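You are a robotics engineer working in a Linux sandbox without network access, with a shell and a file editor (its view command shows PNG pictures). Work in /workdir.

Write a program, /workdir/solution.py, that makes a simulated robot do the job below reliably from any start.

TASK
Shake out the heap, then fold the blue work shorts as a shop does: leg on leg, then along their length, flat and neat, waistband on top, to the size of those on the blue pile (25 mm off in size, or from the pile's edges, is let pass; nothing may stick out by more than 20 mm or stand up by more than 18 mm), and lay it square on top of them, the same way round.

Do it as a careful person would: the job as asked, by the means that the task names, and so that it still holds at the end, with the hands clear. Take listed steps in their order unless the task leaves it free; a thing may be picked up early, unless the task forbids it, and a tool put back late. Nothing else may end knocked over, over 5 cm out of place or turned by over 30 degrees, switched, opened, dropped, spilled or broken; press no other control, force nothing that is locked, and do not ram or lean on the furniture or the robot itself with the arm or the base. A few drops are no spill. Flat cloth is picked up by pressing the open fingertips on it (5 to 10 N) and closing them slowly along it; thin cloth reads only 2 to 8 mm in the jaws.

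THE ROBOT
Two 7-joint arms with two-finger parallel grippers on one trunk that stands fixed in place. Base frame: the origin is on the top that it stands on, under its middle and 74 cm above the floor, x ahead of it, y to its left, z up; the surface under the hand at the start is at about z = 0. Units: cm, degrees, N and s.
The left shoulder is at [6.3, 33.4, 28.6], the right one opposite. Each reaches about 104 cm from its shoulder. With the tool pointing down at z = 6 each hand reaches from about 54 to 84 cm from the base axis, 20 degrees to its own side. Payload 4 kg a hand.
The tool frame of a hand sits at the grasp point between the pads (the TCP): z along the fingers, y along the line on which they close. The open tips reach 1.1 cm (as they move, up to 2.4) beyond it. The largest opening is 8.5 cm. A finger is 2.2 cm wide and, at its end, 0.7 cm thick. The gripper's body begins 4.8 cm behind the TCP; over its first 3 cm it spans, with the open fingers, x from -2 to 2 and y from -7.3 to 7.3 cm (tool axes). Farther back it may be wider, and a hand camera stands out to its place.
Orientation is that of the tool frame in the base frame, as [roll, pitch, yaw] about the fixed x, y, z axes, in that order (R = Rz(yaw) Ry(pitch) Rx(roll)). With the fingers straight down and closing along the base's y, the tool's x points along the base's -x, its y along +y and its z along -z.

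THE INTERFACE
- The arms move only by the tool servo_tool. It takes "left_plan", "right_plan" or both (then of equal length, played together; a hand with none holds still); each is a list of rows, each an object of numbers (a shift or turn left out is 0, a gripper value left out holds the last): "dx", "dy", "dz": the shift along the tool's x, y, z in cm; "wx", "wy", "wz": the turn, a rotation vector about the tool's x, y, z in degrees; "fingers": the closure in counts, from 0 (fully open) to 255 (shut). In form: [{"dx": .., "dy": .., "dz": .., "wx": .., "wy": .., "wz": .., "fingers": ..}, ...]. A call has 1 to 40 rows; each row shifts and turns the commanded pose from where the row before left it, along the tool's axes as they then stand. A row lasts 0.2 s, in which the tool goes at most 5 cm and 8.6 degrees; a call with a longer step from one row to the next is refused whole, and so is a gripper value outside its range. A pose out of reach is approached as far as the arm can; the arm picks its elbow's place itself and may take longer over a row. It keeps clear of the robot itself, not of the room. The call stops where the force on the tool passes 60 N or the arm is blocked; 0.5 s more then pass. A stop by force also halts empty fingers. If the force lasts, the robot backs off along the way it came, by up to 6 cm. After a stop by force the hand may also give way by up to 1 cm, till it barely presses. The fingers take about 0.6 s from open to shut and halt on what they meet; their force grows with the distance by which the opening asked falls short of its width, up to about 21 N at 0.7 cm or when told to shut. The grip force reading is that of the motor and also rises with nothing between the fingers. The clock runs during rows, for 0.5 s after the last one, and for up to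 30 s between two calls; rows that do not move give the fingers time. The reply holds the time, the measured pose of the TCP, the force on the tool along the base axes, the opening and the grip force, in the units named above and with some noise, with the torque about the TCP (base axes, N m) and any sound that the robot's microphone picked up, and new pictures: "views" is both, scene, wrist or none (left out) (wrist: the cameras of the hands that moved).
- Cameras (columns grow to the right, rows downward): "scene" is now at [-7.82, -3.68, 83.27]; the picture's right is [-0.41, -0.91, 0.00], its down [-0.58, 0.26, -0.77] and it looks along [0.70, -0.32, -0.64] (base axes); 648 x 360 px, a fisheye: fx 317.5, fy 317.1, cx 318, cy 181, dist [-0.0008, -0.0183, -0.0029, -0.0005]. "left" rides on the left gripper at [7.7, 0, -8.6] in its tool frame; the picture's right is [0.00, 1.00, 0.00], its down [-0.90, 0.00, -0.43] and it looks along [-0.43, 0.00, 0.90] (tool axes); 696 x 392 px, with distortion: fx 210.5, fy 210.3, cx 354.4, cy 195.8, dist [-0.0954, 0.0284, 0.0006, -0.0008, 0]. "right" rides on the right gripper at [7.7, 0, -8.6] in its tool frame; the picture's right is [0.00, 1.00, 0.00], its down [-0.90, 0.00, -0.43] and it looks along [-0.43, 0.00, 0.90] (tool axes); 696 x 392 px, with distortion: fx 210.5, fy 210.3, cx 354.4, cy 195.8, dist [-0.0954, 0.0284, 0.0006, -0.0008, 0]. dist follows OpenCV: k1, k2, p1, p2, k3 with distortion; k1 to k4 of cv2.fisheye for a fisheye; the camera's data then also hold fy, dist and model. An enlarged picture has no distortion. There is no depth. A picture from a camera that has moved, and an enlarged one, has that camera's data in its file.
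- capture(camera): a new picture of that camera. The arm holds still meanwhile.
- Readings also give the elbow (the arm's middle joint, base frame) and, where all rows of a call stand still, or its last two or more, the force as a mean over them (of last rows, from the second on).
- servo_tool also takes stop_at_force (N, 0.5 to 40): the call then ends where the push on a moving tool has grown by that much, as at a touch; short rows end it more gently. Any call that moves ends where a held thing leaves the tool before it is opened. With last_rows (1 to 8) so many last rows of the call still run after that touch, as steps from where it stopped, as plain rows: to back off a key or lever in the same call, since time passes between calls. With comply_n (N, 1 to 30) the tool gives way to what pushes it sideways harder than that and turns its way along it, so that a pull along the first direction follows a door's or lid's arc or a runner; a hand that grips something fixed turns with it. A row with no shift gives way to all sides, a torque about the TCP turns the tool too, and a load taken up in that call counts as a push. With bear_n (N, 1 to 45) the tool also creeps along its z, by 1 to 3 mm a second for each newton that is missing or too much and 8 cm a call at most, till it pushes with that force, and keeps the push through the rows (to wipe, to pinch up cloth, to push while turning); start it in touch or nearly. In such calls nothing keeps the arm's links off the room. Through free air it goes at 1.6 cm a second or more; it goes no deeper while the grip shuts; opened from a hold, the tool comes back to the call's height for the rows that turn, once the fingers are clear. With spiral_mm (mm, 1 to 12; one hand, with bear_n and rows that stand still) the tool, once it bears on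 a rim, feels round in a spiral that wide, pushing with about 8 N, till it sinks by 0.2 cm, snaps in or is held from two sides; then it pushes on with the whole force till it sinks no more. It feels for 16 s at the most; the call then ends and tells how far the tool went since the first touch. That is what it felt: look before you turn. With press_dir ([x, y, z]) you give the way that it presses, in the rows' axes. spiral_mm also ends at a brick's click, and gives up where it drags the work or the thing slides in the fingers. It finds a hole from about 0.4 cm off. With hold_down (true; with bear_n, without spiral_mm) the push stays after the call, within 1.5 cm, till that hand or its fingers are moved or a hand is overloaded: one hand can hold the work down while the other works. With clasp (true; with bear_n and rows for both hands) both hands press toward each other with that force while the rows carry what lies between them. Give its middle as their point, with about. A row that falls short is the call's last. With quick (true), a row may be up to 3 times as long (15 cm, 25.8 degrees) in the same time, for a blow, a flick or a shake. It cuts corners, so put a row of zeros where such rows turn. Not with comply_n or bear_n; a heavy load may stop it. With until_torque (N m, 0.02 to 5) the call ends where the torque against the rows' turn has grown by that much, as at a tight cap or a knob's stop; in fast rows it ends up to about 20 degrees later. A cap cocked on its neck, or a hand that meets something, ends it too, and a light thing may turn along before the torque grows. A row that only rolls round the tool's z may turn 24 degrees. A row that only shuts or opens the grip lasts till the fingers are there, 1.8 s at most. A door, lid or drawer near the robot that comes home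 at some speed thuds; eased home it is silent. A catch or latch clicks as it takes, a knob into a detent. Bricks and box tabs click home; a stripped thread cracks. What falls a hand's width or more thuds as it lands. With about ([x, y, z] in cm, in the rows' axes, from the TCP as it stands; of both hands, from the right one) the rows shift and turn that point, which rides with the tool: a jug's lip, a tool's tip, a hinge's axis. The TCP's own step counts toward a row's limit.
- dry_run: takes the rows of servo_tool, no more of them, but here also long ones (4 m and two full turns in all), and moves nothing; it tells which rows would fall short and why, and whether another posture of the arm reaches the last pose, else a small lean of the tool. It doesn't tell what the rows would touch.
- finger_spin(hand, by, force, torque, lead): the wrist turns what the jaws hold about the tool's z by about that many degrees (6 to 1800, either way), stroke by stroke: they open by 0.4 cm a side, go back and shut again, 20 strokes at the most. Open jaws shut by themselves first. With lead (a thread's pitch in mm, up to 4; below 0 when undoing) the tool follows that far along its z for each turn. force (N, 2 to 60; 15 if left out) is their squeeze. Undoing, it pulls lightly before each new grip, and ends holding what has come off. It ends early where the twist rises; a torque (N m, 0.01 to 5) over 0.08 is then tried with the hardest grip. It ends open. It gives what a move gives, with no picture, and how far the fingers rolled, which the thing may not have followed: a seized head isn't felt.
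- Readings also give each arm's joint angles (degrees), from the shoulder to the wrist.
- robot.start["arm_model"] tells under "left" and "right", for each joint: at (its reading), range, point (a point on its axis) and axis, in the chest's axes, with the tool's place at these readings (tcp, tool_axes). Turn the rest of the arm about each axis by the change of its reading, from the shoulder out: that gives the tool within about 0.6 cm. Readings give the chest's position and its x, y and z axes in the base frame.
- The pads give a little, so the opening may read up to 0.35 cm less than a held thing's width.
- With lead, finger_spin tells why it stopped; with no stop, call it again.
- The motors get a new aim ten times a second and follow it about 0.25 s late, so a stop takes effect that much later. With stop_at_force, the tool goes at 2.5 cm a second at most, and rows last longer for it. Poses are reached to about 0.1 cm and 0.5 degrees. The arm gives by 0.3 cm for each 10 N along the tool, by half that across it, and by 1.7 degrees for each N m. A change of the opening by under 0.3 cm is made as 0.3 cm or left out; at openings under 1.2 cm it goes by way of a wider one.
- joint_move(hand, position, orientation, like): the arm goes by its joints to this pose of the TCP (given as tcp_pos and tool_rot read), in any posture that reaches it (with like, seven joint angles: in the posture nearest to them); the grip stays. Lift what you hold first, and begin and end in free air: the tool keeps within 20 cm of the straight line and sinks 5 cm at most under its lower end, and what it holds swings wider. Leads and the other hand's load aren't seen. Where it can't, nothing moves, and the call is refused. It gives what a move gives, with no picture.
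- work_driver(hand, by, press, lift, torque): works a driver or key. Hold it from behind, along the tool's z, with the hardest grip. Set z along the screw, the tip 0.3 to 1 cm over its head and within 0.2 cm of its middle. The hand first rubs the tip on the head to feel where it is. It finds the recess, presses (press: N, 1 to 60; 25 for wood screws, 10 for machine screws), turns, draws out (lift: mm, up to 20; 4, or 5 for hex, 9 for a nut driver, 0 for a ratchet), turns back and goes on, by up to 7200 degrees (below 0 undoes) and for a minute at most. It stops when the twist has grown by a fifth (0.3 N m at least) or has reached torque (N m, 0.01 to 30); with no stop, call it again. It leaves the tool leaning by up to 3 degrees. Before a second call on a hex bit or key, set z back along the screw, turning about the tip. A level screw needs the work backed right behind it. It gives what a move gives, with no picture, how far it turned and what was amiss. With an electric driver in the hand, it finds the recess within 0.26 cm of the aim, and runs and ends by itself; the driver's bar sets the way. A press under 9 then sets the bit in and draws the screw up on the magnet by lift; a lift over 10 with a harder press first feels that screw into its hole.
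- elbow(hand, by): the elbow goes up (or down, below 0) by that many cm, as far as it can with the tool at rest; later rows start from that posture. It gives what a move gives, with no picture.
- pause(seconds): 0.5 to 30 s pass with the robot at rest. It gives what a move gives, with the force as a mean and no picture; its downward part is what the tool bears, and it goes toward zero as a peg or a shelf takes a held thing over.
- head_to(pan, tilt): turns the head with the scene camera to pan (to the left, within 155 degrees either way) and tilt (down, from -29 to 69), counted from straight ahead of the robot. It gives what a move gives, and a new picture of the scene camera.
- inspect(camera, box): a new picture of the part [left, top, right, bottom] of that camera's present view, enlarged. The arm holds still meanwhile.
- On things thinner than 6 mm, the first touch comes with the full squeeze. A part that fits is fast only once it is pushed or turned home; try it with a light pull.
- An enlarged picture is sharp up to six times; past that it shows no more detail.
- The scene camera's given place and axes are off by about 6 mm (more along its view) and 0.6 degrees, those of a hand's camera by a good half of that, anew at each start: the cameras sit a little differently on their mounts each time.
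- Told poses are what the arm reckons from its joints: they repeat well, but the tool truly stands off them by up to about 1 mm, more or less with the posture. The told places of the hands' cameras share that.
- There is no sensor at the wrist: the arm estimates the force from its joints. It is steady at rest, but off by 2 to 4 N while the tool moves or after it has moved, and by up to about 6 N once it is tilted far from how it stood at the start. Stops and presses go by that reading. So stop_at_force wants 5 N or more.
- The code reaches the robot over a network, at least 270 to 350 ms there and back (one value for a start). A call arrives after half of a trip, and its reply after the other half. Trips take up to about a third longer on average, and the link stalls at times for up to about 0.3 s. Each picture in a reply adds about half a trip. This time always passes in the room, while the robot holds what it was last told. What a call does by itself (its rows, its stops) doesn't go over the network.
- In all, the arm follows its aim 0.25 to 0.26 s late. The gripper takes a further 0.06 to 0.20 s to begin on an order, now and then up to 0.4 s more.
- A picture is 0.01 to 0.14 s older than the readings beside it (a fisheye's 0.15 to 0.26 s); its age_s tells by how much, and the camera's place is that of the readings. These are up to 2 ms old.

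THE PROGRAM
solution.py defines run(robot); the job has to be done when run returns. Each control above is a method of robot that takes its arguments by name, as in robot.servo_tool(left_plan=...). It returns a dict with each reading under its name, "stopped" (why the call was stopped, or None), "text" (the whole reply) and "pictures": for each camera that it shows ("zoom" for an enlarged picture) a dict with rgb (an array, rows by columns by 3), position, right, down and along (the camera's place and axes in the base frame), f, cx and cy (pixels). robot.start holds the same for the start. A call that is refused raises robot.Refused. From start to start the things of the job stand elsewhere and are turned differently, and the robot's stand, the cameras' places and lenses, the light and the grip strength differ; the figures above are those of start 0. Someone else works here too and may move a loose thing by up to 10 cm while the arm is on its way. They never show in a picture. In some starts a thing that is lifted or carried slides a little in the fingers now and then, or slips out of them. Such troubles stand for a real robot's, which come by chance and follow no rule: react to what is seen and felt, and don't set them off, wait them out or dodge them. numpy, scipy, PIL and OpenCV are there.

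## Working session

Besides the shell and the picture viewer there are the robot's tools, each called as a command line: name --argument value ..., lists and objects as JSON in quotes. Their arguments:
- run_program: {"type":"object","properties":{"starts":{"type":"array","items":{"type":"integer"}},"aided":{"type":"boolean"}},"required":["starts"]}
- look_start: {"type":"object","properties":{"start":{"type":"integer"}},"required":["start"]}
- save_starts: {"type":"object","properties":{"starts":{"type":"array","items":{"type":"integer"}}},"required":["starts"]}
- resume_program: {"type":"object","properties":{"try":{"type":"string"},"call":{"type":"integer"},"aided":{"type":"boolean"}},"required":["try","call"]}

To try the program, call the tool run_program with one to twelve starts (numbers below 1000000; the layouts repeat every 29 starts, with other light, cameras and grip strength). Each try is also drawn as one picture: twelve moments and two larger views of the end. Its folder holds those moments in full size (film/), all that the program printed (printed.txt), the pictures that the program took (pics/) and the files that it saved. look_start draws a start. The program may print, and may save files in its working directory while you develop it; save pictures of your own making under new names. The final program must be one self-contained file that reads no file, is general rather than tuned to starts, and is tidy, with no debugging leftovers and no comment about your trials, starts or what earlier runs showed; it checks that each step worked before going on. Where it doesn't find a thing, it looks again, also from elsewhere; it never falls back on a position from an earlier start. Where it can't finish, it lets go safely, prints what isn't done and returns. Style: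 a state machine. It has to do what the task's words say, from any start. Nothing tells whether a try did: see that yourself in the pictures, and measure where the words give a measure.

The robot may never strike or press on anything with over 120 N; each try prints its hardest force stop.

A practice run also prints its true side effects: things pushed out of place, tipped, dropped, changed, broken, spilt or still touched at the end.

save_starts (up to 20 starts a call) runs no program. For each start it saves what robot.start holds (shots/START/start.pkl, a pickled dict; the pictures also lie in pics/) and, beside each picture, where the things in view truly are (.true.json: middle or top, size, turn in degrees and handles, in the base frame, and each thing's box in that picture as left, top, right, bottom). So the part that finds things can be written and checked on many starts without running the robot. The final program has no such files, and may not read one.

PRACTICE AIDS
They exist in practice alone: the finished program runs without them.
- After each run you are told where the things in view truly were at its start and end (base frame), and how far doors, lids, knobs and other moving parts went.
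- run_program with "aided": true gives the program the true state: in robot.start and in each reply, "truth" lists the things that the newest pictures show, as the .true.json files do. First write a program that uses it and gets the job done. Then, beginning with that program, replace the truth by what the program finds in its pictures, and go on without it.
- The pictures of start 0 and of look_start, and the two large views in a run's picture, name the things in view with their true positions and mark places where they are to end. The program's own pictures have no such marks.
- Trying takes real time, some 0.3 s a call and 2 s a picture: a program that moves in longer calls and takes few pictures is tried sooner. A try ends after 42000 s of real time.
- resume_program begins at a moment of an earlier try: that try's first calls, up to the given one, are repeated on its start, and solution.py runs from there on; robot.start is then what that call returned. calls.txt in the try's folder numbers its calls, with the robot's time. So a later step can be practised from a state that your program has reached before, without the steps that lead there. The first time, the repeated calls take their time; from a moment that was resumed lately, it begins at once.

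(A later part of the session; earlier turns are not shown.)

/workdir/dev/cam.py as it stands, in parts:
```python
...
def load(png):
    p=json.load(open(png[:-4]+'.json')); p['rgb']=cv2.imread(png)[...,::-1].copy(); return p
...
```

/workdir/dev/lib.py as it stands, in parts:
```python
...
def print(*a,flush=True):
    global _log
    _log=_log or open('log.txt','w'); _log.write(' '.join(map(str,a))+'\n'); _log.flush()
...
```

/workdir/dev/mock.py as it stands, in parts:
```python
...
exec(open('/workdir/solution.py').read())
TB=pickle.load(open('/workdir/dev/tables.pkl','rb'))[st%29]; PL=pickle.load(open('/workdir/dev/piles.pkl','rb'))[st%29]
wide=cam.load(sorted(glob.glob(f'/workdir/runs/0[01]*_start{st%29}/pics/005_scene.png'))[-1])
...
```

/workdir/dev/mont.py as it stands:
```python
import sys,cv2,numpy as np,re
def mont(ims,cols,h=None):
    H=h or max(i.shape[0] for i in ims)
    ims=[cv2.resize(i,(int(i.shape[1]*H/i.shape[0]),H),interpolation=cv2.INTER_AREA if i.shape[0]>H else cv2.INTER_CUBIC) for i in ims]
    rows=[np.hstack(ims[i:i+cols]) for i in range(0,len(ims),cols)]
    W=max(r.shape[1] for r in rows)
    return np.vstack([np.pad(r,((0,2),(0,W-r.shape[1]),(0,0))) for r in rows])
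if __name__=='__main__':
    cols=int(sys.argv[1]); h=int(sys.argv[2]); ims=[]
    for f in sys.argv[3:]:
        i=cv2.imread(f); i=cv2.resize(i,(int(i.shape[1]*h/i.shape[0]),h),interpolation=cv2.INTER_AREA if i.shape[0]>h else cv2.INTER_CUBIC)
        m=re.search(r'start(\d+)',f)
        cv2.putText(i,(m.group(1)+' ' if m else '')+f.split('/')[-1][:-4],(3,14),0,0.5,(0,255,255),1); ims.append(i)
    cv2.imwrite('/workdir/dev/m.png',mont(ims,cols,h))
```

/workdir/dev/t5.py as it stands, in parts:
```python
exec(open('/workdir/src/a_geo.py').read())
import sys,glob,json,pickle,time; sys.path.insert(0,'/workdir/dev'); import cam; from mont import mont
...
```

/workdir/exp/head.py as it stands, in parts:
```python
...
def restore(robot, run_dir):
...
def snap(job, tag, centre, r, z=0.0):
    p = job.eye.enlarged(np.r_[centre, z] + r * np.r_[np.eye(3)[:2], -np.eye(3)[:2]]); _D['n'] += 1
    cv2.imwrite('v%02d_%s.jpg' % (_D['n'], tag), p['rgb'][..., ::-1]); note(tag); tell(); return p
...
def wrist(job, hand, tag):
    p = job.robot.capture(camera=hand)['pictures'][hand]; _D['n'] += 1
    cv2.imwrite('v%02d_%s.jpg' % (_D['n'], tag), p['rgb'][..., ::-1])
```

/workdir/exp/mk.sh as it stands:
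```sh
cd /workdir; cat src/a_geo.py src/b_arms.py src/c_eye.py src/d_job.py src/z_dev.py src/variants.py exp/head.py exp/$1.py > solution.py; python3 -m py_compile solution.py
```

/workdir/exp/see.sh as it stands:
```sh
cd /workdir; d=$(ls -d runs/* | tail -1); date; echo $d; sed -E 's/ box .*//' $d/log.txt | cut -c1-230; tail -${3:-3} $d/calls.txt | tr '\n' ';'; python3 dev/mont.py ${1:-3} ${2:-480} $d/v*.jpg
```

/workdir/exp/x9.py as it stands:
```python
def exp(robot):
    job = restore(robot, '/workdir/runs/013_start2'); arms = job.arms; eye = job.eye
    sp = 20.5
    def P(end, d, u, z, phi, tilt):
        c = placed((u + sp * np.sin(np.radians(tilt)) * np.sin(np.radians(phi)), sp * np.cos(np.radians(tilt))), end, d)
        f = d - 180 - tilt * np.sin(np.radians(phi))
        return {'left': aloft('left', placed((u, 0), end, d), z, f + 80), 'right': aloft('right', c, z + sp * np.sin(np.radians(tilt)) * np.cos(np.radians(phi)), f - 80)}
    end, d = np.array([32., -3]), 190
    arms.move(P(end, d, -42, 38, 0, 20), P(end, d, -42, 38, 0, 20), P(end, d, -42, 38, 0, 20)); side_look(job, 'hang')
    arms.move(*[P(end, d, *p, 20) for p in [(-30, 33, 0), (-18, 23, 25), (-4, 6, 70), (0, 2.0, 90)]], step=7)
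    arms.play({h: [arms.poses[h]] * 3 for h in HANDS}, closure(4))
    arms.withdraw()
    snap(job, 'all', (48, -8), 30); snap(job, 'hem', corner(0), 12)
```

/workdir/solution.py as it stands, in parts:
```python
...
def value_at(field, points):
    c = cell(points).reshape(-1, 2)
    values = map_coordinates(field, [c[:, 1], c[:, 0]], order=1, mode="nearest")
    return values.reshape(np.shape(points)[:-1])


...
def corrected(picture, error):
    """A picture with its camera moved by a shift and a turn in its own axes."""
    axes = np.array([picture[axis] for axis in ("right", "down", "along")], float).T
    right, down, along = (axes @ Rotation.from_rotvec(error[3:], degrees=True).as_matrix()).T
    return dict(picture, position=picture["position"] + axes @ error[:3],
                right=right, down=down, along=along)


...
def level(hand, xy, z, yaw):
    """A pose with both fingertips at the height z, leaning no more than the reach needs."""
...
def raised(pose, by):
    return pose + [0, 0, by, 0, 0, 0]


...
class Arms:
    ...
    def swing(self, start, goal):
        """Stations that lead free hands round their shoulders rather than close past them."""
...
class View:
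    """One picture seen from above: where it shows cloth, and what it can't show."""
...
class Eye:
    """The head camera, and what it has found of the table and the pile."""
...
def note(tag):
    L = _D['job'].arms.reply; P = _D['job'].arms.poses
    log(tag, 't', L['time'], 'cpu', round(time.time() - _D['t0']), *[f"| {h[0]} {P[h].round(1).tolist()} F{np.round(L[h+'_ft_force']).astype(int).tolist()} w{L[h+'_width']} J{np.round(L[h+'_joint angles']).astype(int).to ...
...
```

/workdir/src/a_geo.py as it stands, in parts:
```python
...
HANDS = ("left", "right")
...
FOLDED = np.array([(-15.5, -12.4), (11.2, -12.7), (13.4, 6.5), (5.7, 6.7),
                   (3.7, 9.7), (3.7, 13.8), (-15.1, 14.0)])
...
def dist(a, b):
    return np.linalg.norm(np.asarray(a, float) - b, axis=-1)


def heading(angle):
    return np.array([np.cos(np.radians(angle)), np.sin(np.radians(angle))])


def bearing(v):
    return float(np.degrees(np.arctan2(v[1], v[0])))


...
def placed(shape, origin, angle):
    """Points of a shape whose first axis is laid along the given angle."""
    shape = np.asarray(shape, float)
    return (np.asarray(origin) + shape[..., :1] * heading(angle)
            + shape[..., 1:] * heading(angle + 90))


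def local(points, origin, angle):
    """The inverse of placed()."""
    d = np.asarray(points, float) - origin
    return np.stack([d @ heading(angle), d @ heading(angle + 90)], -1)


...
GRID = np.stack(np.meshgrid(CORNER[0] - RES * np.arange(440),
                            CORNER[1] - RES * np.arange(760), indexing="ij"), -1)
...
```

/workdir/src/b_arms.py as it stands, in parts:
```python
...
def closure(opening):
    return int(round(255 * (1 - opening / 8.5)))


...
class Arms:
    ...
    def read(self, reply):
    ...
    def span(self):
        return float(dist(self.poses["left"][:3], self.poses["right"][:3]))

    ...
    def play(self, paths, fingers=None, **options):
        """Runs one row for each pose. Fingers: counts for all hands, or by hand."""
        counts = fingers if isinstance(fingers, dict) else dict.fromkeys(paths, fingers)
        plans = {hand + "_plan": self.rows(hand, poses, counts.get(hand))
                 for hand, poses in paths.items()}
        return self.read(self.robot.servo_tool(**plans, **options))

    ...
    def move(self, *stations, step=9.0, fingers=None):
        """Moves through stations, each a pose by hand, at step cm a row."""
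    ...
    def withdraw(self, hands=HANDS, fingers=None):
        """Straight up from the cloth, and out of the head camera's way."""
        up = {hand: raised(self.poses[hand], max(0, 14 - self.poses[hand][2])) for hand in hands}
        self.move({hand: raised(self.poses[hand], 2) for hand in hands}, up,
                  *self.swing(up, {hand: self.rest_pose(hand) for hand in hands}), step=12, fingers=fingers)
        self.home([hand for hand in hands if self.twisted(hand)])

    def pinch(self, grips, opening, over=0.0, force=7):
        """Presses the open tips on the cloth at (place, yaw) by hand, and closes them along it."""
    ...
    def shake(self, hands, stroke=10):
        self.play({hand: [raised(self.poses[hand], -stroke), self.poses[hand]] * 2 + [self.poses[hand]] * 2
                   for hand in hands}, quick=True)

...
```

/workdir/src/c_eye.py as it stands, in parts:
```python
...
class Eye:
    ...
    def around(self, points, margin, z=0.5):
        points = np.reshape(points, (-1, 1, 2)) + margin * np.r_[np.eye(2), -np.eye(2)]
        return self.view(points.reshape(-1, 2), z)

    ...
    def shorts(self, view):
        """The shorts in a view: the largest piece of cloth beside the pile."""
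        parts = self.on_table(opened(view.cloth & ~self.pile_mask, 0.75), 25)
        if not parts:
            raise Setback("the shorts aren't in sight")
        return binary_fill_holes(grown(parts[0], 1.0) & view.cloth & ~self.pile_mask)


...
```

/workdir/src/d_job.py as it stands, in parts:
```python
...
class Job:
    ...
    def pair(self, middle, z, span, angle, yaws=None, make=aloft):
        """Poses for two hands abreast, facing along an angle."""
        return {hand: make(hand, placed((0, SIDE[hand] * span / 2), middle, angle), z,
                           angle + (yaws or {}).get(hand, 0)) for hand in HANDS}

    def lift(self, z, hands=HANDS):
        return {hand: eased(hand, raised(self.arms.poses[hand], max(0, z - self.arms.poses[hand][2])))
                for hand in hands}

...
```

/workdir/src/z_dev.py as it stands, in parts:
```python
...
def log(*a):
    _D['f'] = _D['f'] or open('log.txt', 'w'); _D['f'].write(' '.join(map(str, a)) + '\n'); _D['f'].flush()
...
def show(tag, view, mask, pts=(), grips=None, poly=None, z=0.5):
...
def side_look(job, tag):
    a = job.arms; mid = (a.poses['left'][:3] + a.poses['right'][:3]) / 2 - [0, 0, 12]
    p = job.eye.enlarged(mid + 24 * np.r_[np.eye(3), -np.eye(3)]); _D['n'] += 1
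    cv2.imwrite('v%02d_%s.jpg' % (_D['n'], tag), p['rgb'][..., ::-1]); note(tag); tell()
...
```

View /workdir/dev/m.png

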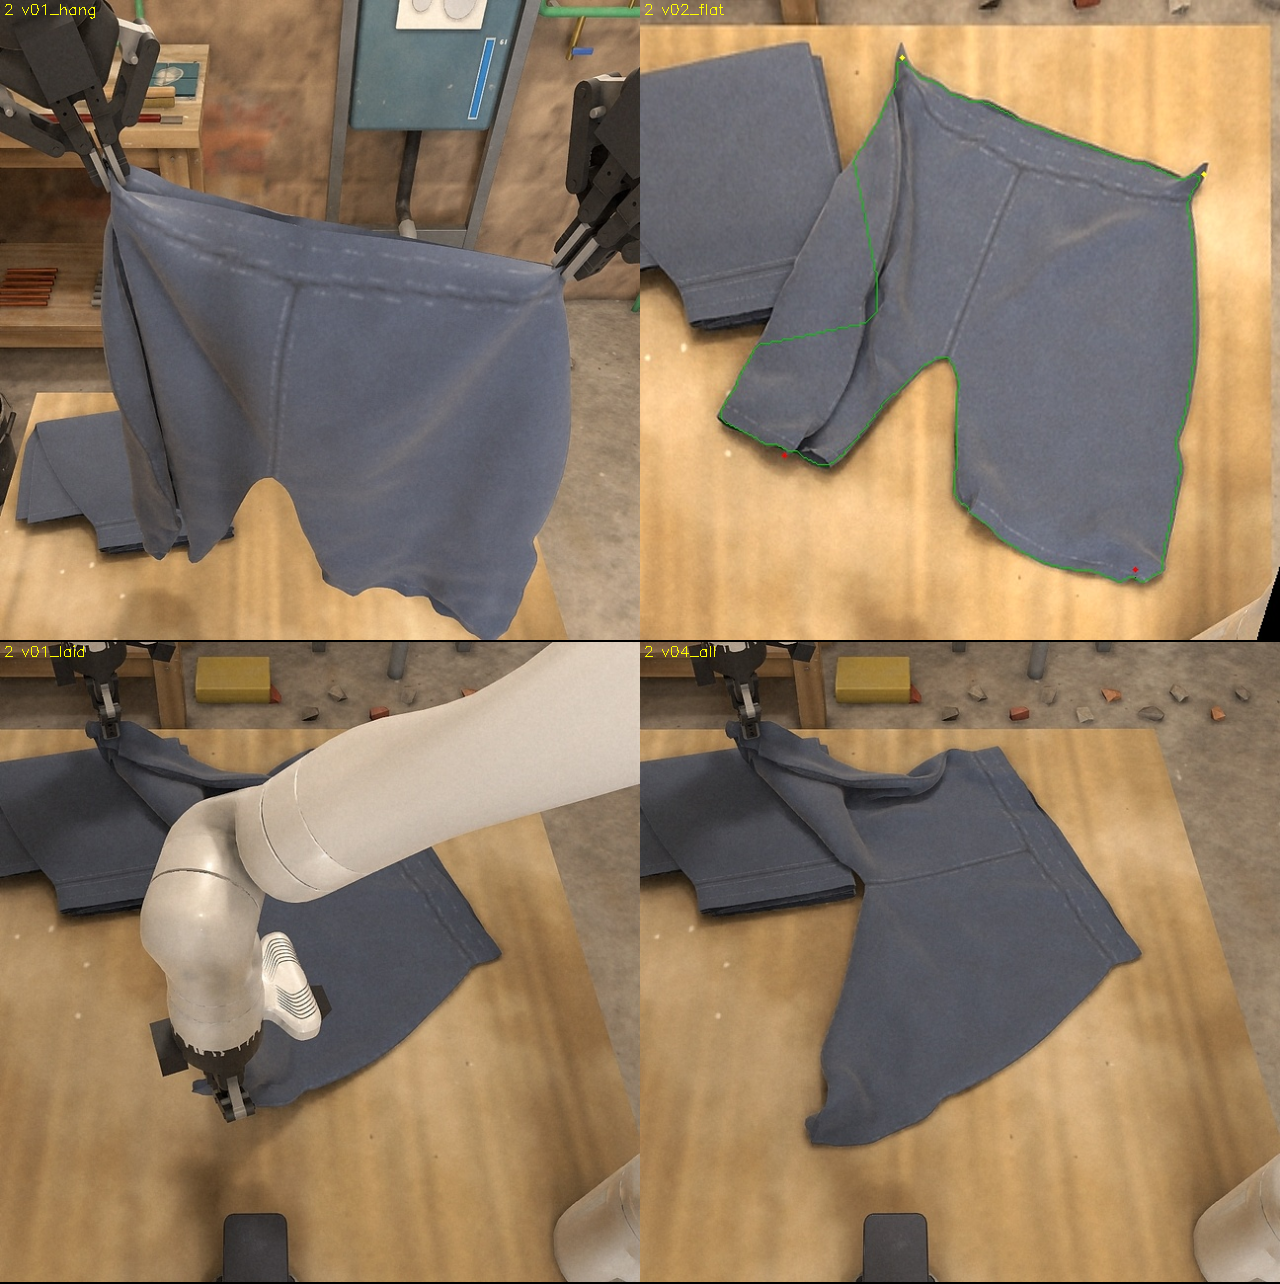

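```bash
cd /workdir; for d in runs/013_*; do echo -n "$d: "; grep -E '^(hang L|taut|SETBACK|halved|FINAL own|== (spread|fold|lay))' $d/log.txt | sed -E 's/ t [0-9.]+ cpu.*//' | cut -c1-60 | tr '\n' ';'; echo; done; ls runs/013_*/v*{spread,stack,halved,final}.jpg 2>/dev/null; python3 dev/mont.py 6 265 $(ls runs/013_*/v*{seam,spread,stack,halved,final}.jpg 2>/dev/null)
```

```text
runs/013_start1: hang L 49.0;hang L 58.7;taut 57.4;SETBACK the shorts aren't in sight;SETBACK the shorts aren't in sight;
runs/013_start12: hang L 47.5;hang L 51.1;taut 47.1;SETBACK the hands hold the wrong places, 47 cm apart;hang L 53.3;hang L 65.0;taut 55.9;== spread;taut 28.5;SETBACK the hands hold the wrong places, 28 cm apart;
runs/013_start13: hang L 49.0;hang L 51.1;taut 50.5;SETBACK the hands hold the wrong places, 50 cm apart;hang L 50.4;hang L 55.3;taut 54.6;== spread;taut 42.9;SETBACK the right hand has lost the cloth;
runs/013_start14: hang L 49.0;hang L 59.8;taut 57.3;== spread;taut 28.2;SETBACK the hands hold the wrong places, 28 cm apart;
runs/013_start15: hang L 49.0;SETBACK the shorts aren't in sight;SETBACK the shorts aren't in sight;
runs/013_start2: hang L 45.3;hang L 61.8;taut 58.2;== spread;taut 38.7;SETBACK a corner isn't where it should be;hang L 40.5;hang L 40.2;taut 48.4;SETBACK the hands hold the wrong places, 48 cm apart;
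runs/013_start20: hang L 44.2;hang L 58.0;taut 55.3;SETBACK a corner isn't where it should be;
runs/013_start24: hang L 48.2;hang L 60.0;taut 56.7;== spread;taut 35.1;SETBACK a corner isn't where it should be;
runs/013_start3: hang L 49.0;hang L 60.9;taut 56.2;== spread;taut 37.2;SETBACK the corners lie 30 cm apart;hang L 48.2;hang L 50.5;taut 53.5;== spread;taut 34.0;SETBACK a corner isn't where it should be;
runs/013_start4: hang L 42.1;hang L 38.6;taut 41.1;SETBACK the hands hold the wrong places, 41 cm apart;hang L 52.0;hang L 61.1;taut 60.6;== spread;taut 39.0;SETBACK a corner isn't where it should be;
runs/013_start6: hang L 40.2;SETBACK a move was stopped: stopped in row 9 (left hand): th;hang L 49.0;SETBACK the shorts aren't in sight;
runs/013_start7: hang L 45.8;hang L 60.3;taut 57.1;== spread;taut 29.3;SETBACK the hands hold the wrong places, 29 cm apart;hang L 38.7;hang L 52.1;taut 56.9;== spread;taut 38.2;SETBACK the corners lie 27 cm apart;
runs/013_start13/v08_spread.jpg
```

View /workdir/dev/m.png

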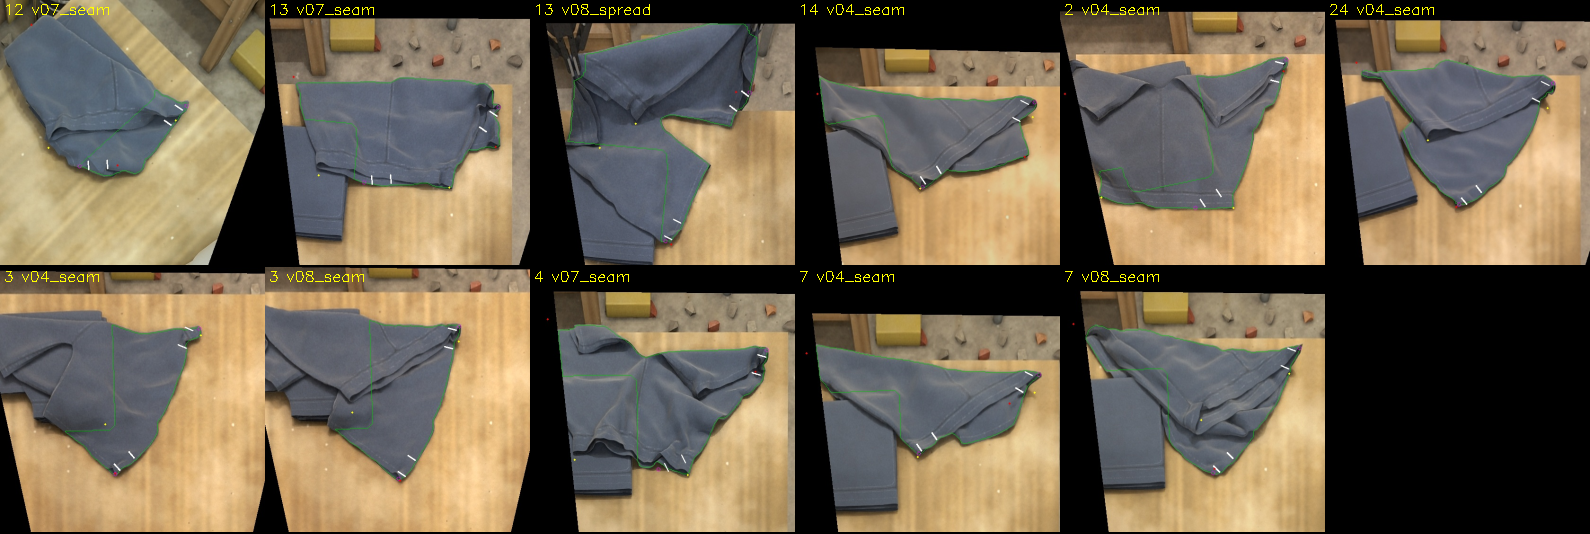

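```bash
cd /workdir; cat >> exp/head.py <<'EOF'
def lay_path(L, end, drag=8):
    """(u, z) of the hands; u = 0 at the end."""
    T = L + drag
    return [(-T, L + 2.5), (-T + 13, L - 2.5), (-T + 24, L - 11), (-5, end + 3.5), (0, end)]
def edge_corners(mask, back, pts_within=None):
    pts = GRID[mask]; a = bearing(back)
    q = local(pts, (0, 0), a); q = q[q[:, 0] > q[:, 0].max() - 8]
    c0 = q[(q[:, 0] + q[:, 1]).argmax()]; c1 = q[(q[:, 0] - q[:, 1]).argmax()]
    return placed([c0, c1], (0, 0), a)
EOF
cat > exp/x10.py <<'EOF'
def exp(robot):
    job = restore(robot, '/workdir/runs/013_start2'); arms = job.arms; eye = job.eye
    P = lambda x, z, sp=50: job.pair(np.array([x, -14.]), z, sp, 0)
    arms.move(P(42, 52)); arms.shake(HANDS, 8)
    arms.move(P(30, 44), P(30, 43), P(43, 38), P(54, 29), P(70, 13), step=9)
    view = eye.around([(35, -14), (60, -14)], 30); mask = eye.shorts(view)
    right, left = edge_corners(mask, heading(180)); log(right, left, dist(right, left))
    show('hh', view, mask, [right, left])
    arms.play({h: [arms.poses[h]] * 2 for h in HANDS}, closure(5))
    a = bearing(left - right)
    grips = {'left': (placed((-2.0, -2.7), left, a), a - 180), 'right': (placed((2.0, -2.7), right, a), a - 180)}
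    arms.pinch(grips, 5)
    sp = arms.span() - 0.3; yaws = dict.fromkeys(HANDS, -90)
    W = lambda x, z, make=aloft: job.pair(np.array([x, -15.]), z, sp, 0, yaws, make)
    arms.move(job.lift(14), W(52, 56), step=8); arms.shake(HANDS, 8); side_look(job, 'hang')
    arms.move(W(72, 50), *[W(30 - u, z) for u, z in lay_path(41.5, 1.0, 6)[:-1]], W(30, 1.0, level), step=7)
    snap(job, 'laid', (50, -15), 34)
    arms.play({h: [arms.poses[h]] * 3 for h in HANDS}, closure(5.5))
    arms.withdraw()
    view = eye.around([(30, -15), (72, -15)], 32); show('open', view, eye.shorts(view))
    snap(job, 'waist', (32, -15), 24)
EOF
sh exp/mk.sh x10; cat >> dev/mock.py <<'EOF'
EOF
python3 dev/mock.py 2 v 2>&1 | cut -c1-200 | tail -20
```

```text
2 [ 57.5 -17.5] [52.25 -0.75] 17.553489681541958
show hh t 6.7 cpu 0 | l [70.0,11.0,13.0,0.0,0.0,-0.0] F[0,0,0] w8.5 J[19,0,0,0,0,0,0] | r [70.0,-39.0,13.0,0.0,0.0,-0.0] F[0,0,0] w8.5 J[-5,0,0,0,0,0,0]
  MOCK strain 0.0 gap -2.9 roll 91 ['move', 'pinch', 'exp'] [55. -2.  3.] [ 59. -15.   3.]
  MOCK strain 0.0 gap -2.9 roll 91 ['gather', 'pinch', 'exp'] [55. -2.  3.] [ 59. -15.   3.]
pinch t 13.4 cpu 1 | l [55.4,-1.9,0.5,-72.6,-0.0,0.0] F[0,0,0] w0.8 J[35,0,0,0,0,0,0] | r [59.5,-14.8,0.5,-72.6,0.0,0.0] F[0,0,0] w0.8 J[19,0,0,0,0,0,0]
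  MOCK strain 0.0 gap -2.9 roll 104 ['move', 'exp', '_run'] [51. -7. 58.] [ 51. -22.  58.]
hang t 18.0 cpu 1 | l [52.0,-8.4,56.0,-90.0,25.3,-22.7] F[0,0,0] w0.8 J[42,0,0,0,0,0,0] | r [52.0,-21.6,56.0,-90.0,19.4,4.8] F[0,0,0] w0.8 J[14,0,0,0,0,0,0]
  MOCK strain 0.0 gap -8.3 roll 131 ['move', 'exp', '_run'] [30. -8.  3.] [ 30. -21.   4.]
laid t 22.7 cpu 1 | l [30.0,-8.4,1.0,-90.0,-0.0,-0.0] F[0,0,0] w0.8 J[60,0,0,0,0,0,0] | r [30.0,-21.6,1.3,-90.0,-0.0,-17.0] F[0,0,0] w0.8 J[27,0,0,0,0,0,0]
  MOCK strain 0.0 gap -8.3 roll 131 ['exp', '_run', 'run'] [30. -8.  3.] [ 30. -21.   4.]
  MOCK strain 0.0 gap -8.3 roll 131 ['move', 'withdraw', 'exp'] [40. 56. 28.] [ 40. -56.  28.]
show open t 27.1 cpu 1 | l [40.0,56.0,26.0,-0.0,0.0,-0.0] F[0,0,0] w5.499999999999999 J[-34,0,0,0,0,0,0] | r [40.0,-56.0,26.0,0.0,0.0,-0.0] F[0,0,0] w5.499999999999999 J[-34,0,0,0,0,0,0]
waist t 27.1 cpu 1 | l [40.0,56.0,26.0,-0.0,0.0,-0.0] F[0,0,0] w5.499999999999999 J[-34,0,0,0,0,0,0] | r [40.0,-56.0,26.0,0.0,0.0,-0.0] F[0,0,0] w5.499999999999999 J[-34,0,0,0,0,0,0]
```

```bash
cd /workdir; sed -i 's/P(30, 44), P(30, 43), P(43, 38), P(54, 29), P(70, 13)/P(32, 44), P(32, 43), P(45, 38), P(56, 29), P(71, 13)/' exp/x10.py; sh exp/mk.sh x10
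```

```text
(no output)
```

resume_program --try "013_start2" --call 33 --aided true

```text
start 2: the program ran to its end; ended at 132 s after 16 calls; force stops 0; side effects: none; picture: runs/026_start2/film.png
truly, at the start (base frame, cm): blue work shorts middle [60.0, -19.2, 3.2], its own corners (two of the hem, then the upper outer ends) [[54.3, -16.6, 0.1], [58.9, -26.7, 0.1], [57.1, -28.9, 2.6], [50.1, -17.3, 0.5]], the middle of its top edge [61.2, -27.7, 4.5], 19% lying open; folded blue work shorts middle [57.2, 22.9, 2.4], turned 102.0 degrees; folded blue work shorts middle [58.9, 22.6, 0.8], turned 100.0 degrees
truly, at the end (base frame, cm): blue work shorts middle [48.9, -14.5, 0.9], its own corners (two of the hem, then the upper outer ends) [[71.1, 7.8, 1.7], [72.3, -40.1, 1.5], [27.3, -33.7, 0.6], [27.7, 2.3, 0.5]], the middle of its top edge [26.7, -14.0, 0.2], 81% lying open
```

```bash
cd /workdir; sh exp/see.sh 3 520 30
```

```text
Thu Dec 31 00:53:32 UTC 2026
runs/026_start2
[ 50.   -33.25] [50.5   2.75] 36.003472054789384
show hh t 101.5 cpu 127 | l [71.1,10.9,13.2,-0.2,1.1,-0.5] F[-3,-1,1] w0.43 J[12,63,-27,33,24,86,-26] | r [71.0,-39.0,13.2,0.0,0.3,0.1] F[-2,1,-2] w0.43 J[2,55,22,48,-18,80,14]
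   T [[70.6, 11.0, 13.4], [70.3, -39.0, 12.9], [49.6, -33.6, 0.3], [50.0, 3.0, 1.7]] neck [47.8, -14.3, 0.5] top 16.4 open 0.5
pinch t 112.1 cpu 222 | l [53.4,0.6,0.5,-90.9,0.3,0.1] F[1,-2,7] w0.73 J[14,60,-41,77,42,58,28] | r [52.9,-31.3,0.3,-90.8,0.4,-0.0] F[-1,1,6] w0.89 J[26,48,39,103,-42,44,-56]
hang t 118.7 cpu 285 | l [52.1,0.9,55.4,-90.0,21.7,-15.4] F[0,-2,-1] w0.59 J[16,26,-52,34,32,100,44] | r [52.1,-30.6,55.6,-90.0,18.6,0.7] F[-1,0,-1] w0.76 J[36,16,58,44,-21,108,-81]
   T [[57.0, 5.2, 13.8], [57.1, -35.6, 12.8], [51.4, -33.4, 54.8], [50.4, 2.6, 53.7]] neck [48.0, -14.4, 52.1] top 57.2 open 0.14
laid t 124.5 cpu 353 | l [30.1,0.7,1.1,-89.6,0.4,0.0] F[1,-1,3] w0.59 J[27,45,-40,114,47,38,-7] | r [30.2,-30.8,1.6,-90.0,0.1,-35.2] F[1,0,0] w0.76 J[82,58,60,132,-31,36,-91]
   T [[71.0, 7.5, 1.9], [72.3, -40.1, 1.6], [29.1, -33.3, 2.7], [28.3, 1.7, 0.6]] neck [26.7, -14.4, 0.2] top 5.2 open 0.8
show open t 131.0 cpu 391 | l [40.0,56.1,26.0,-0.0,0.1,-0.2] F[-2,0,-1] w5.51 J[-58,18,-32,92,10,73,25] | r [40.0,-56.0,26.1,0.1,-0.2,-0.0] F[0,0,-1] w5.51 J[-14,16,27,93,-7,73,42]
   T [[71.1, 7.8, 1.7], [72.3, -40.1, 1.5], [27.3, -33.7, 0.6], [27.7, 2.3, 0.5]] neck [26.7, -14.0, 0.2] top 5.0 open 0.81
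waist t 131.0 cpu 392 | l [40.0,56.1,26.0,-0.0,0.1,-0.2] F[-2,0,-1] w5.51 J[-58,18,-32,92,10,73,25] | r [40.0,-56.0,26.1,0.1,-0.2,-0.0] F[0,0,-1] w5.51 J[-14,16,27,93,-7,73,42]
   T [[71.1, 7.8, 1.7], [72.3, -40.1, 1.5], [27.3, -33.7, 0.6], [27.7, 2.3, 0.5]] neck [26.7, -14.0, 0.2] top 5.0 open 0.81
20 55.6 s servo_tool;21 60.2 s servo_tool;22 61.7 s servo_tool;23 64.2 s servo_tool;24 67.8 s servo_tool;25 71.8 s servo_tool;26 72.1 s capture;27 75.3 s servo_tool;28 75.6 s inspect;29 79.3 s servo_tool;30 84.5 s servo_tool;31 88.0 s servo_tool;32 91.2 s servo_tool;33 92.3 s servo_tool;34 95.1 s servo_tool;35 98.6 s servo_tool;36 101.5 s servo_tool;37 101.8 s inspect;38 104.2 s servo_tool;39 107.5 s servo_tool;40 112.1 s servo_tool;41 115.4 s servo_tool;42 118.7 s servo_tool;43 119.1 s inspect;44 124.5 s servo_tool;45 124.8 s inspect;46 127.0 s servo_tool;47 131.0 s servo_tool;48 131.3 s inspect;49 132.2 s inspect;
```

View /workdir/dev/m.png

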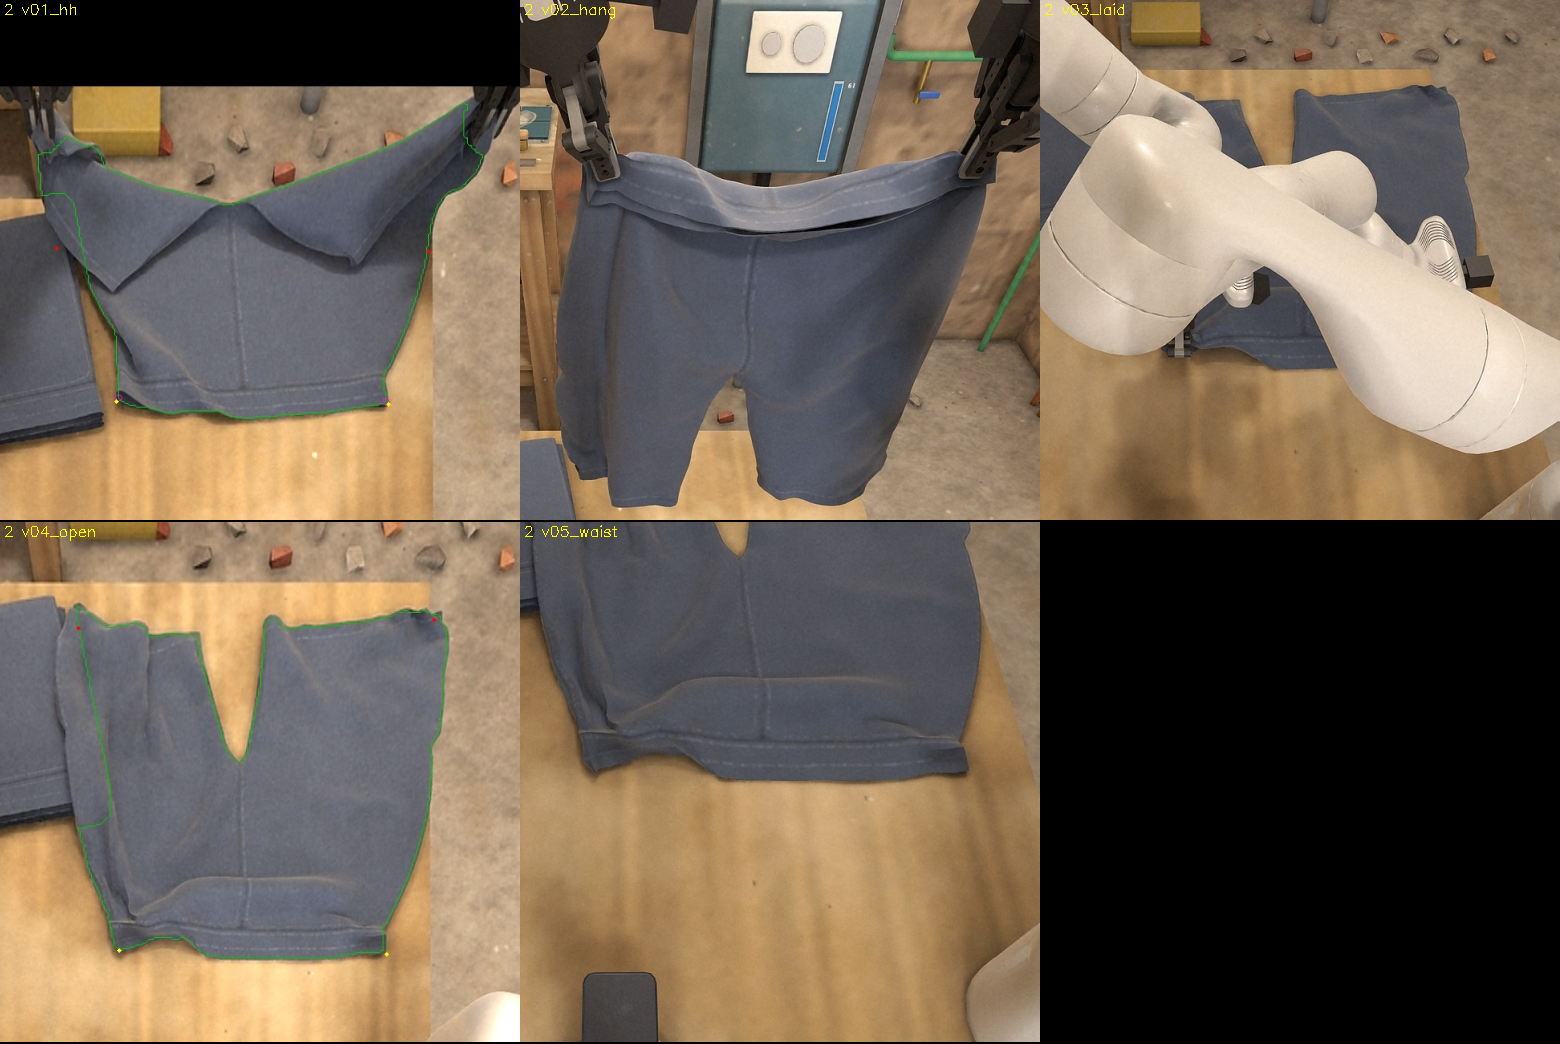

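```bash
cd /workdir; cat > dev/lay.py <<'EOF'
import pickle, numpy as np, cv2
exec(open('/workdir/src/a_geo.py').read())
TB=pickle.load(open('/workdir/dev/tables.pkl','rb')); PL=pickle.load(open('/workdir/dev/piles.pkl','rb'))
def px(p): p=np.asarray(p,float); return np.round(np.stack([(90-p[...,1])*1.4,(105-p[...,0])*1.4],-1)).astype('i4')
def base(st):
    im=np.full((175,252,3),255,'u1')
    cv2.fillPoly(im,[px(TB[st])],(150,200,230)); cv2.fillPoly(im,[px(placed(FOLDED,PL[st][:2],PL[st][2]))],(140,90,70))
    for s in (33,-33,0): cv2.circle(im,tuple(px((6 if s else 0,s)).tolist()),7,(0,0,0),-1)
    for s in (33,-33): cv2.circle(im,tuple(px((6,s)).tolist()),int(70*1.4),(0,150,0),1)
    cv2.putText(im,str(st),(3,14),0,0.5,(0,0,255),1); return im
if __name__=='__main__':
    ims=[base(s) for s in range(29)]+[np.full((175,252,3),255,'u1')]
    cv2.imwrite('/workdir/dev/m.png',np.vstack([np.hstack(ims[i:i+6]) for i in range(0,30,6)]))
    for s in (0,9,12,20,22,19,25): print(s,np.round(TB[s]).tolist(),np.round(PL[s],1))
EOF
python3 dev/lay.py
```

```text
Traceback (most recent call last):
  File "/workdir/dev/lay.py", line 12, in <module>
    ims=[base(s) for s in range(29)]+[np.full((175,252,3),255,'u1')]
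         ~~~~^^^
  File "/workdir/dev/lay.py", line 7, in base
    cv2.fillPoly(im,[px(TB[st])],(150,200,230)); cv2.fillPoly(im,[px(placed(FOLDED,PL[st][:2],PL[st][2]))],(140,90,70))
                        ~~^^^^
KeyError: 5
```

View /workdir/dev/m.png

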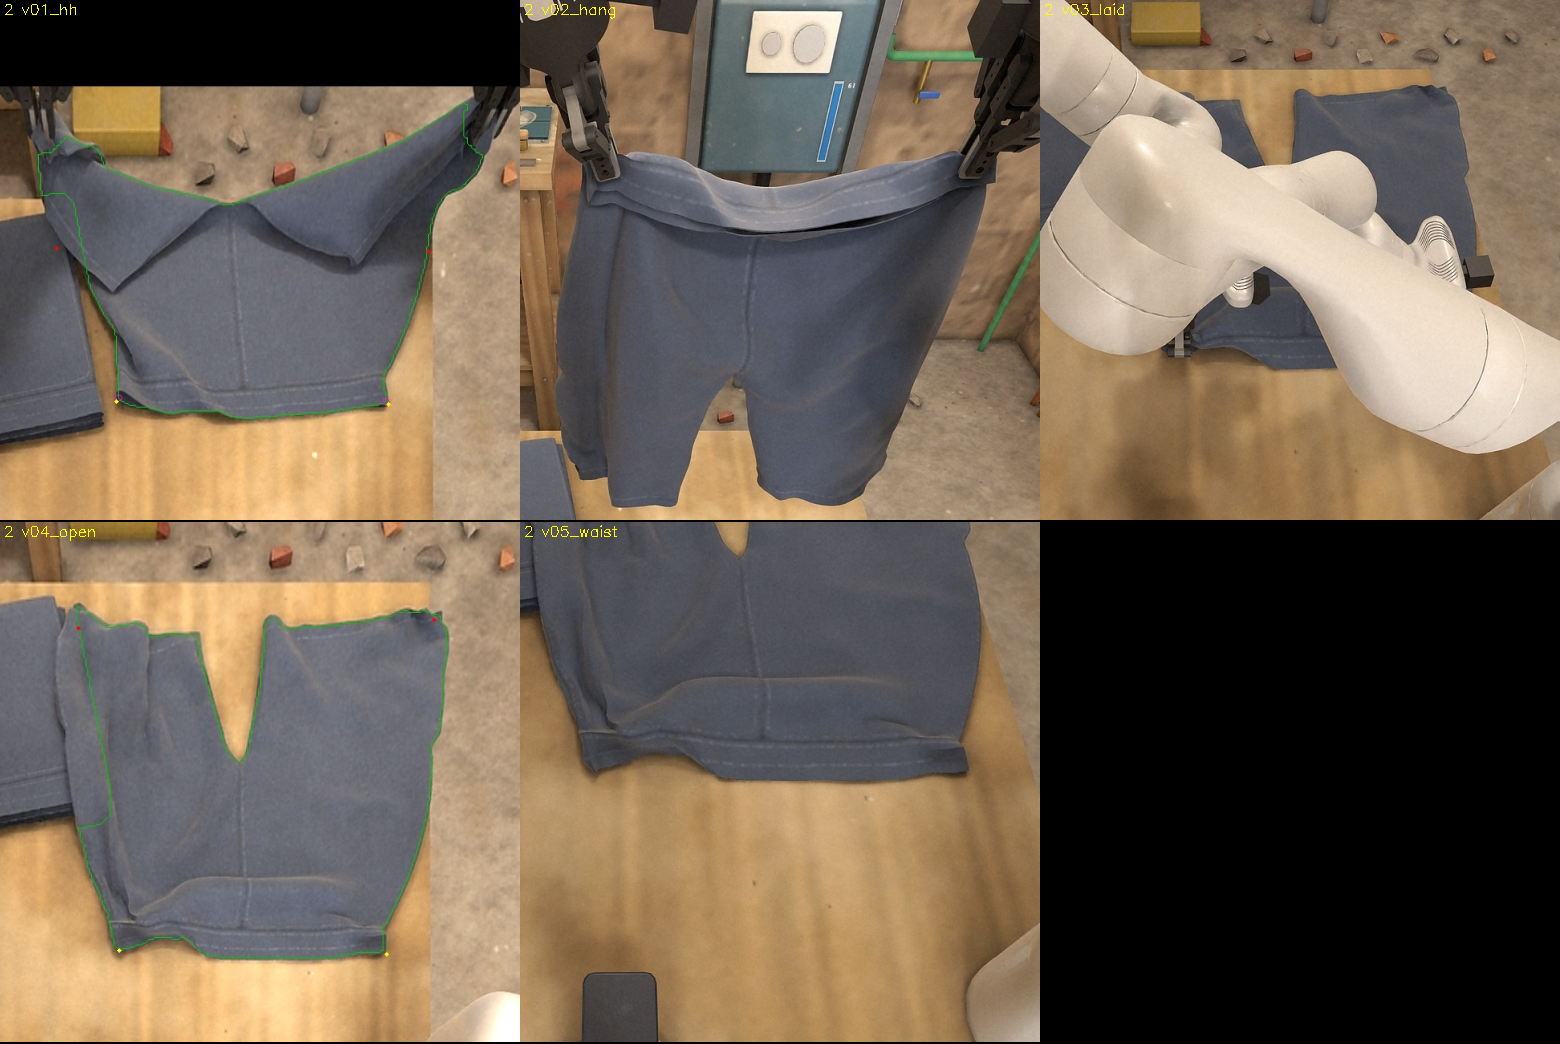

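```bash
cd /workdir; python3 - <<'EOF'
import pickle; TB=pickle.load(open('dev/tables.pkl','rb')); PL=pickle.load(open('dev/piles.pkl','rb')); print(sorted(TB), len(PL))
EOF
sed -i 's/    cv2.fillPoly(im,\[px(TB\[st\])\]/    cv2.fillPoly(im,[px(TB.get(st,[(-20,-40),(75,-40),(75,40),(-20,40)]))]/' dev/lay.py; python3 dev/lay.py
```

```text
[0, 1, 2, 3, 4, 6, 9, 11, 12, 13, 14, 15, 17, 19, 20, 22, 24, 25, 28] 29
0 [[49.0, -76.0], [102.0, -22.0], [27.0, 51.0], [-25.0, -3.0]] [ 67.9 -14.3  57. ]
9 [[48.0, -76.0], [101.0, -23.0], [28.0, 50.0], [-25.0, -3.0]] [ 72.6 -23.1  44. ]
12 [[-80.0, -54.0], [-13.0, -119.0], [91.0, -11.0], [24.0, 53.0]] [61.8 -6.7 43. ]
20 [[-29.0, -1.0], [42.0, -69.0], [87.0, -22.0], [17.0, 46.0]] [ 58.6 -15.7  47. ]
22 [[47.0, -73.0], [99.0, -20.0], [27.0, 49.0], [-25.0, -4.0]] [ 69.7 -15.8  60. ]
19 [[14.0, -42.0], [95.0, 38.0], [51.0, 82.0], [-30.0, 1.0]] [ 28.7  59.5 135. ]
25 [[18.0, -46.0], [91.0, 27.0], [44.0, 74.0], [-29.0, 1.0]] [ 28.9  52.7 150. ]
```

View /workdir/dev/m.png

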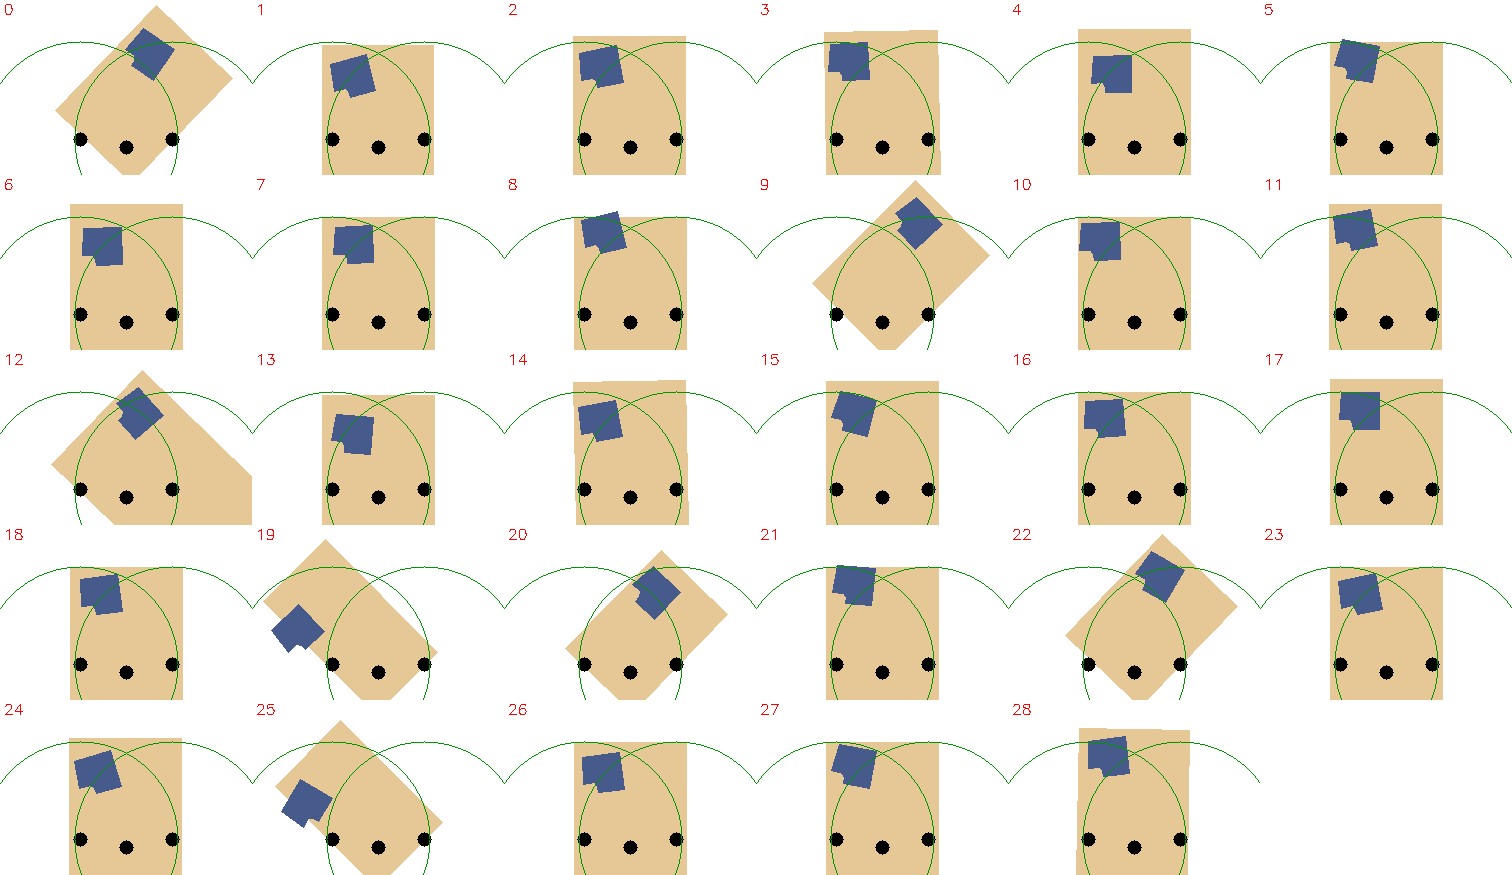

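```bash
cd /workdir; cat >> exp/head.py <<'EOF'
def open_marks(mask, waist, angle):
    """waist corners, crotch, and for a station u the gap's ends."""
    right, left = edge_corners(mask, heading(angle + 180))[::1]
    if (left - right) @ heading(angle + 90) < 0: left, right = right, left
    mid = (left + right) / 2
    us, vs = np.arange(-4, 52, 0.25), np.arange(-16, 16.1, 0.25)
    lat = np.stack(np.meshgrid(us, vs, indexing='ij'), -1)
    inside = value_at(mask.astype('f4'), placed(lat, mid, angle)) > 0.5
    near = abs(vs) < 7
    edge = np.array([us[inside[:, j].argmax()] for j in np.where(near)[0]])
    slope, u0 = np.polyfit(vs[near], edge, 1)
    rows = [i for i in range(len(us)) if us[i] > 18 and not inside[i, abs(vs) < 6].all()]
    i0 = rows[0]; v = vs[(~inside[i0]) & (abs(vs) < 6)].mean(); crotch = (us[i0], v)
    gaps = []
    for i in range(i0 + 4, len(us)):
        j = np.abs(vs - v).argmin(); lo = hi = j
        while lo > 0 and not inside[i, lo]: lo -= 1
        while hi < len(vs) - 1 and not inside[i, hi]: hi += 1
        if gaps and (vs[hi] - gaps[-1][2] > 1.2 or gaps[-1][1] - vs[lo] > 1.2): break
        gaps.append((us[i], vs[lo], vs[hi])); v = (vs[lo] + vs[hi]) / 2
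    return mid, u0, np.degrees(np.arctan(slope)), crotch, np.array(gaps)
EOF
cat > exp/x11.py <<'EOF'
def exp(robot):
    job = restore(robot, '/workdir/runs/013_start2'); arms = job.arms; eye = job.eye
    view = eye.around([(30, -15), (72, -15)], 32); mask = eye.shorts(view)
    mid, u0, skew, crotch, gaps = open_marks(mask, None, 0.0); log(mid, u0, skew, crotch, gaps[::8].tolist(), gaps[-1])
    g = gaps[np.abs(gaps[:, 0] - (gaps[-1, 0] - 3.0)).argmin()]
    hem = placed((g[0], (g[1] + g[2]) / 2), mid, 0); waist = placed((u0 + 2.3, 0), mid, 0)
    grips = {'left': (hem, 0.0), 'right': (waist, -skew)}
    show('grips', view, mask, [], grips)
    low = level('left', hem, 0.5, 0)
    arms.move(*arms.swing({'left': arms.poses['left']}, {'left': raised(low, 11)}), {'left': raised(low, 2.5)}, {'left': low}, {'left': low}, fingers=0)
    counts = np.r_[[0] * 4, np.linspace(0, closure(2.5), 5)[1:]]
    arms.play({'left': [arms.poses['left']] * len(counts)}, counts, bear_n=6); note('stroke')
    arms.move({'left': raised(arms.poses['left'], 5)})
    wrist(job, 'left', 'stroke')
    arms.pinch(grips, 5.0)
    wrist(job, 'left', 'hem')
    sp = arms.span() - 0.3
    def P(y, z, make=aloft):
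        h = placed((sp / 2, y), (51, -14), 8); w = placed((-sp / 2, y), (51, -14), 8)
        return {'left': make('left', h, z, 8), 'right': make('right', w, z, 8)}
    arms.move(job.lift(8), P(0, 38), step=7); arms.shake(HANDS, 7)
    side_look(job, 'hang')
    arms.move(P(11, 31), *[P(-19 - u, z) for u, z in lay_path(24.5, 1.2, 7)[:-1]], P(-19, 1.2, level), step=7)
    arms.play({h: [arms.poses[h]] * 3 for h in HANDS}, closure(4))
    arms.withdraw()
    view = eye.around([(30, -20), (72, -20)], 22); show('halved', view, eye.shorts(view))
    snap(job, 'half', (52, -18), 28)
EOF
sh exp/mk.sh x11; cat > dev/tv.py <<'EOF'
import sys; sys.path.insert(0,'/workdir/dev'); import cam, pickle, glob
src=open('/workdir/solution.py').read(); exec(src)
E=pickle.load(open('/workdir/runs/013_start2/eye.pkl','rb')); eye=Eye.__new__(Eye); vars(eye).update(E)
f=sorted(glob.glob('/workdir/runs/026_start2/pics/*zoom*.png'))[-2]; print(f)
v=View(corrected(cam.load(f),eye.error),eye.tone,[],0.5); m=eye.shorts(v)
r=open_marks(m,None,0.0); print(r[:4], r[4][::8], r[4][-1])
EOF
python3 dev/tv.py
```

```text
/workdir/runs/026_start2/pics/068_zoom.png
(array([ 28.125, -15.125]), np.float64(-1.1545454545454548), np.float64(2.057794278623472), (np.float64(25.0), np.float64(1.25))) [[26.    0.25  2.5 ]
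 [28.   -0.25  3.5 ]
 [30.   -0.75  4.  ]
 [32.   -1.    4.75]
 [34.   -1.5   5.25]
 [36.   -1.75  5.75]
 [38.   -2.    6.25]
 [40.   -2.25  6.75]
 [42.   -2.25  7.25]] [42.   -2.25  7.25]
```

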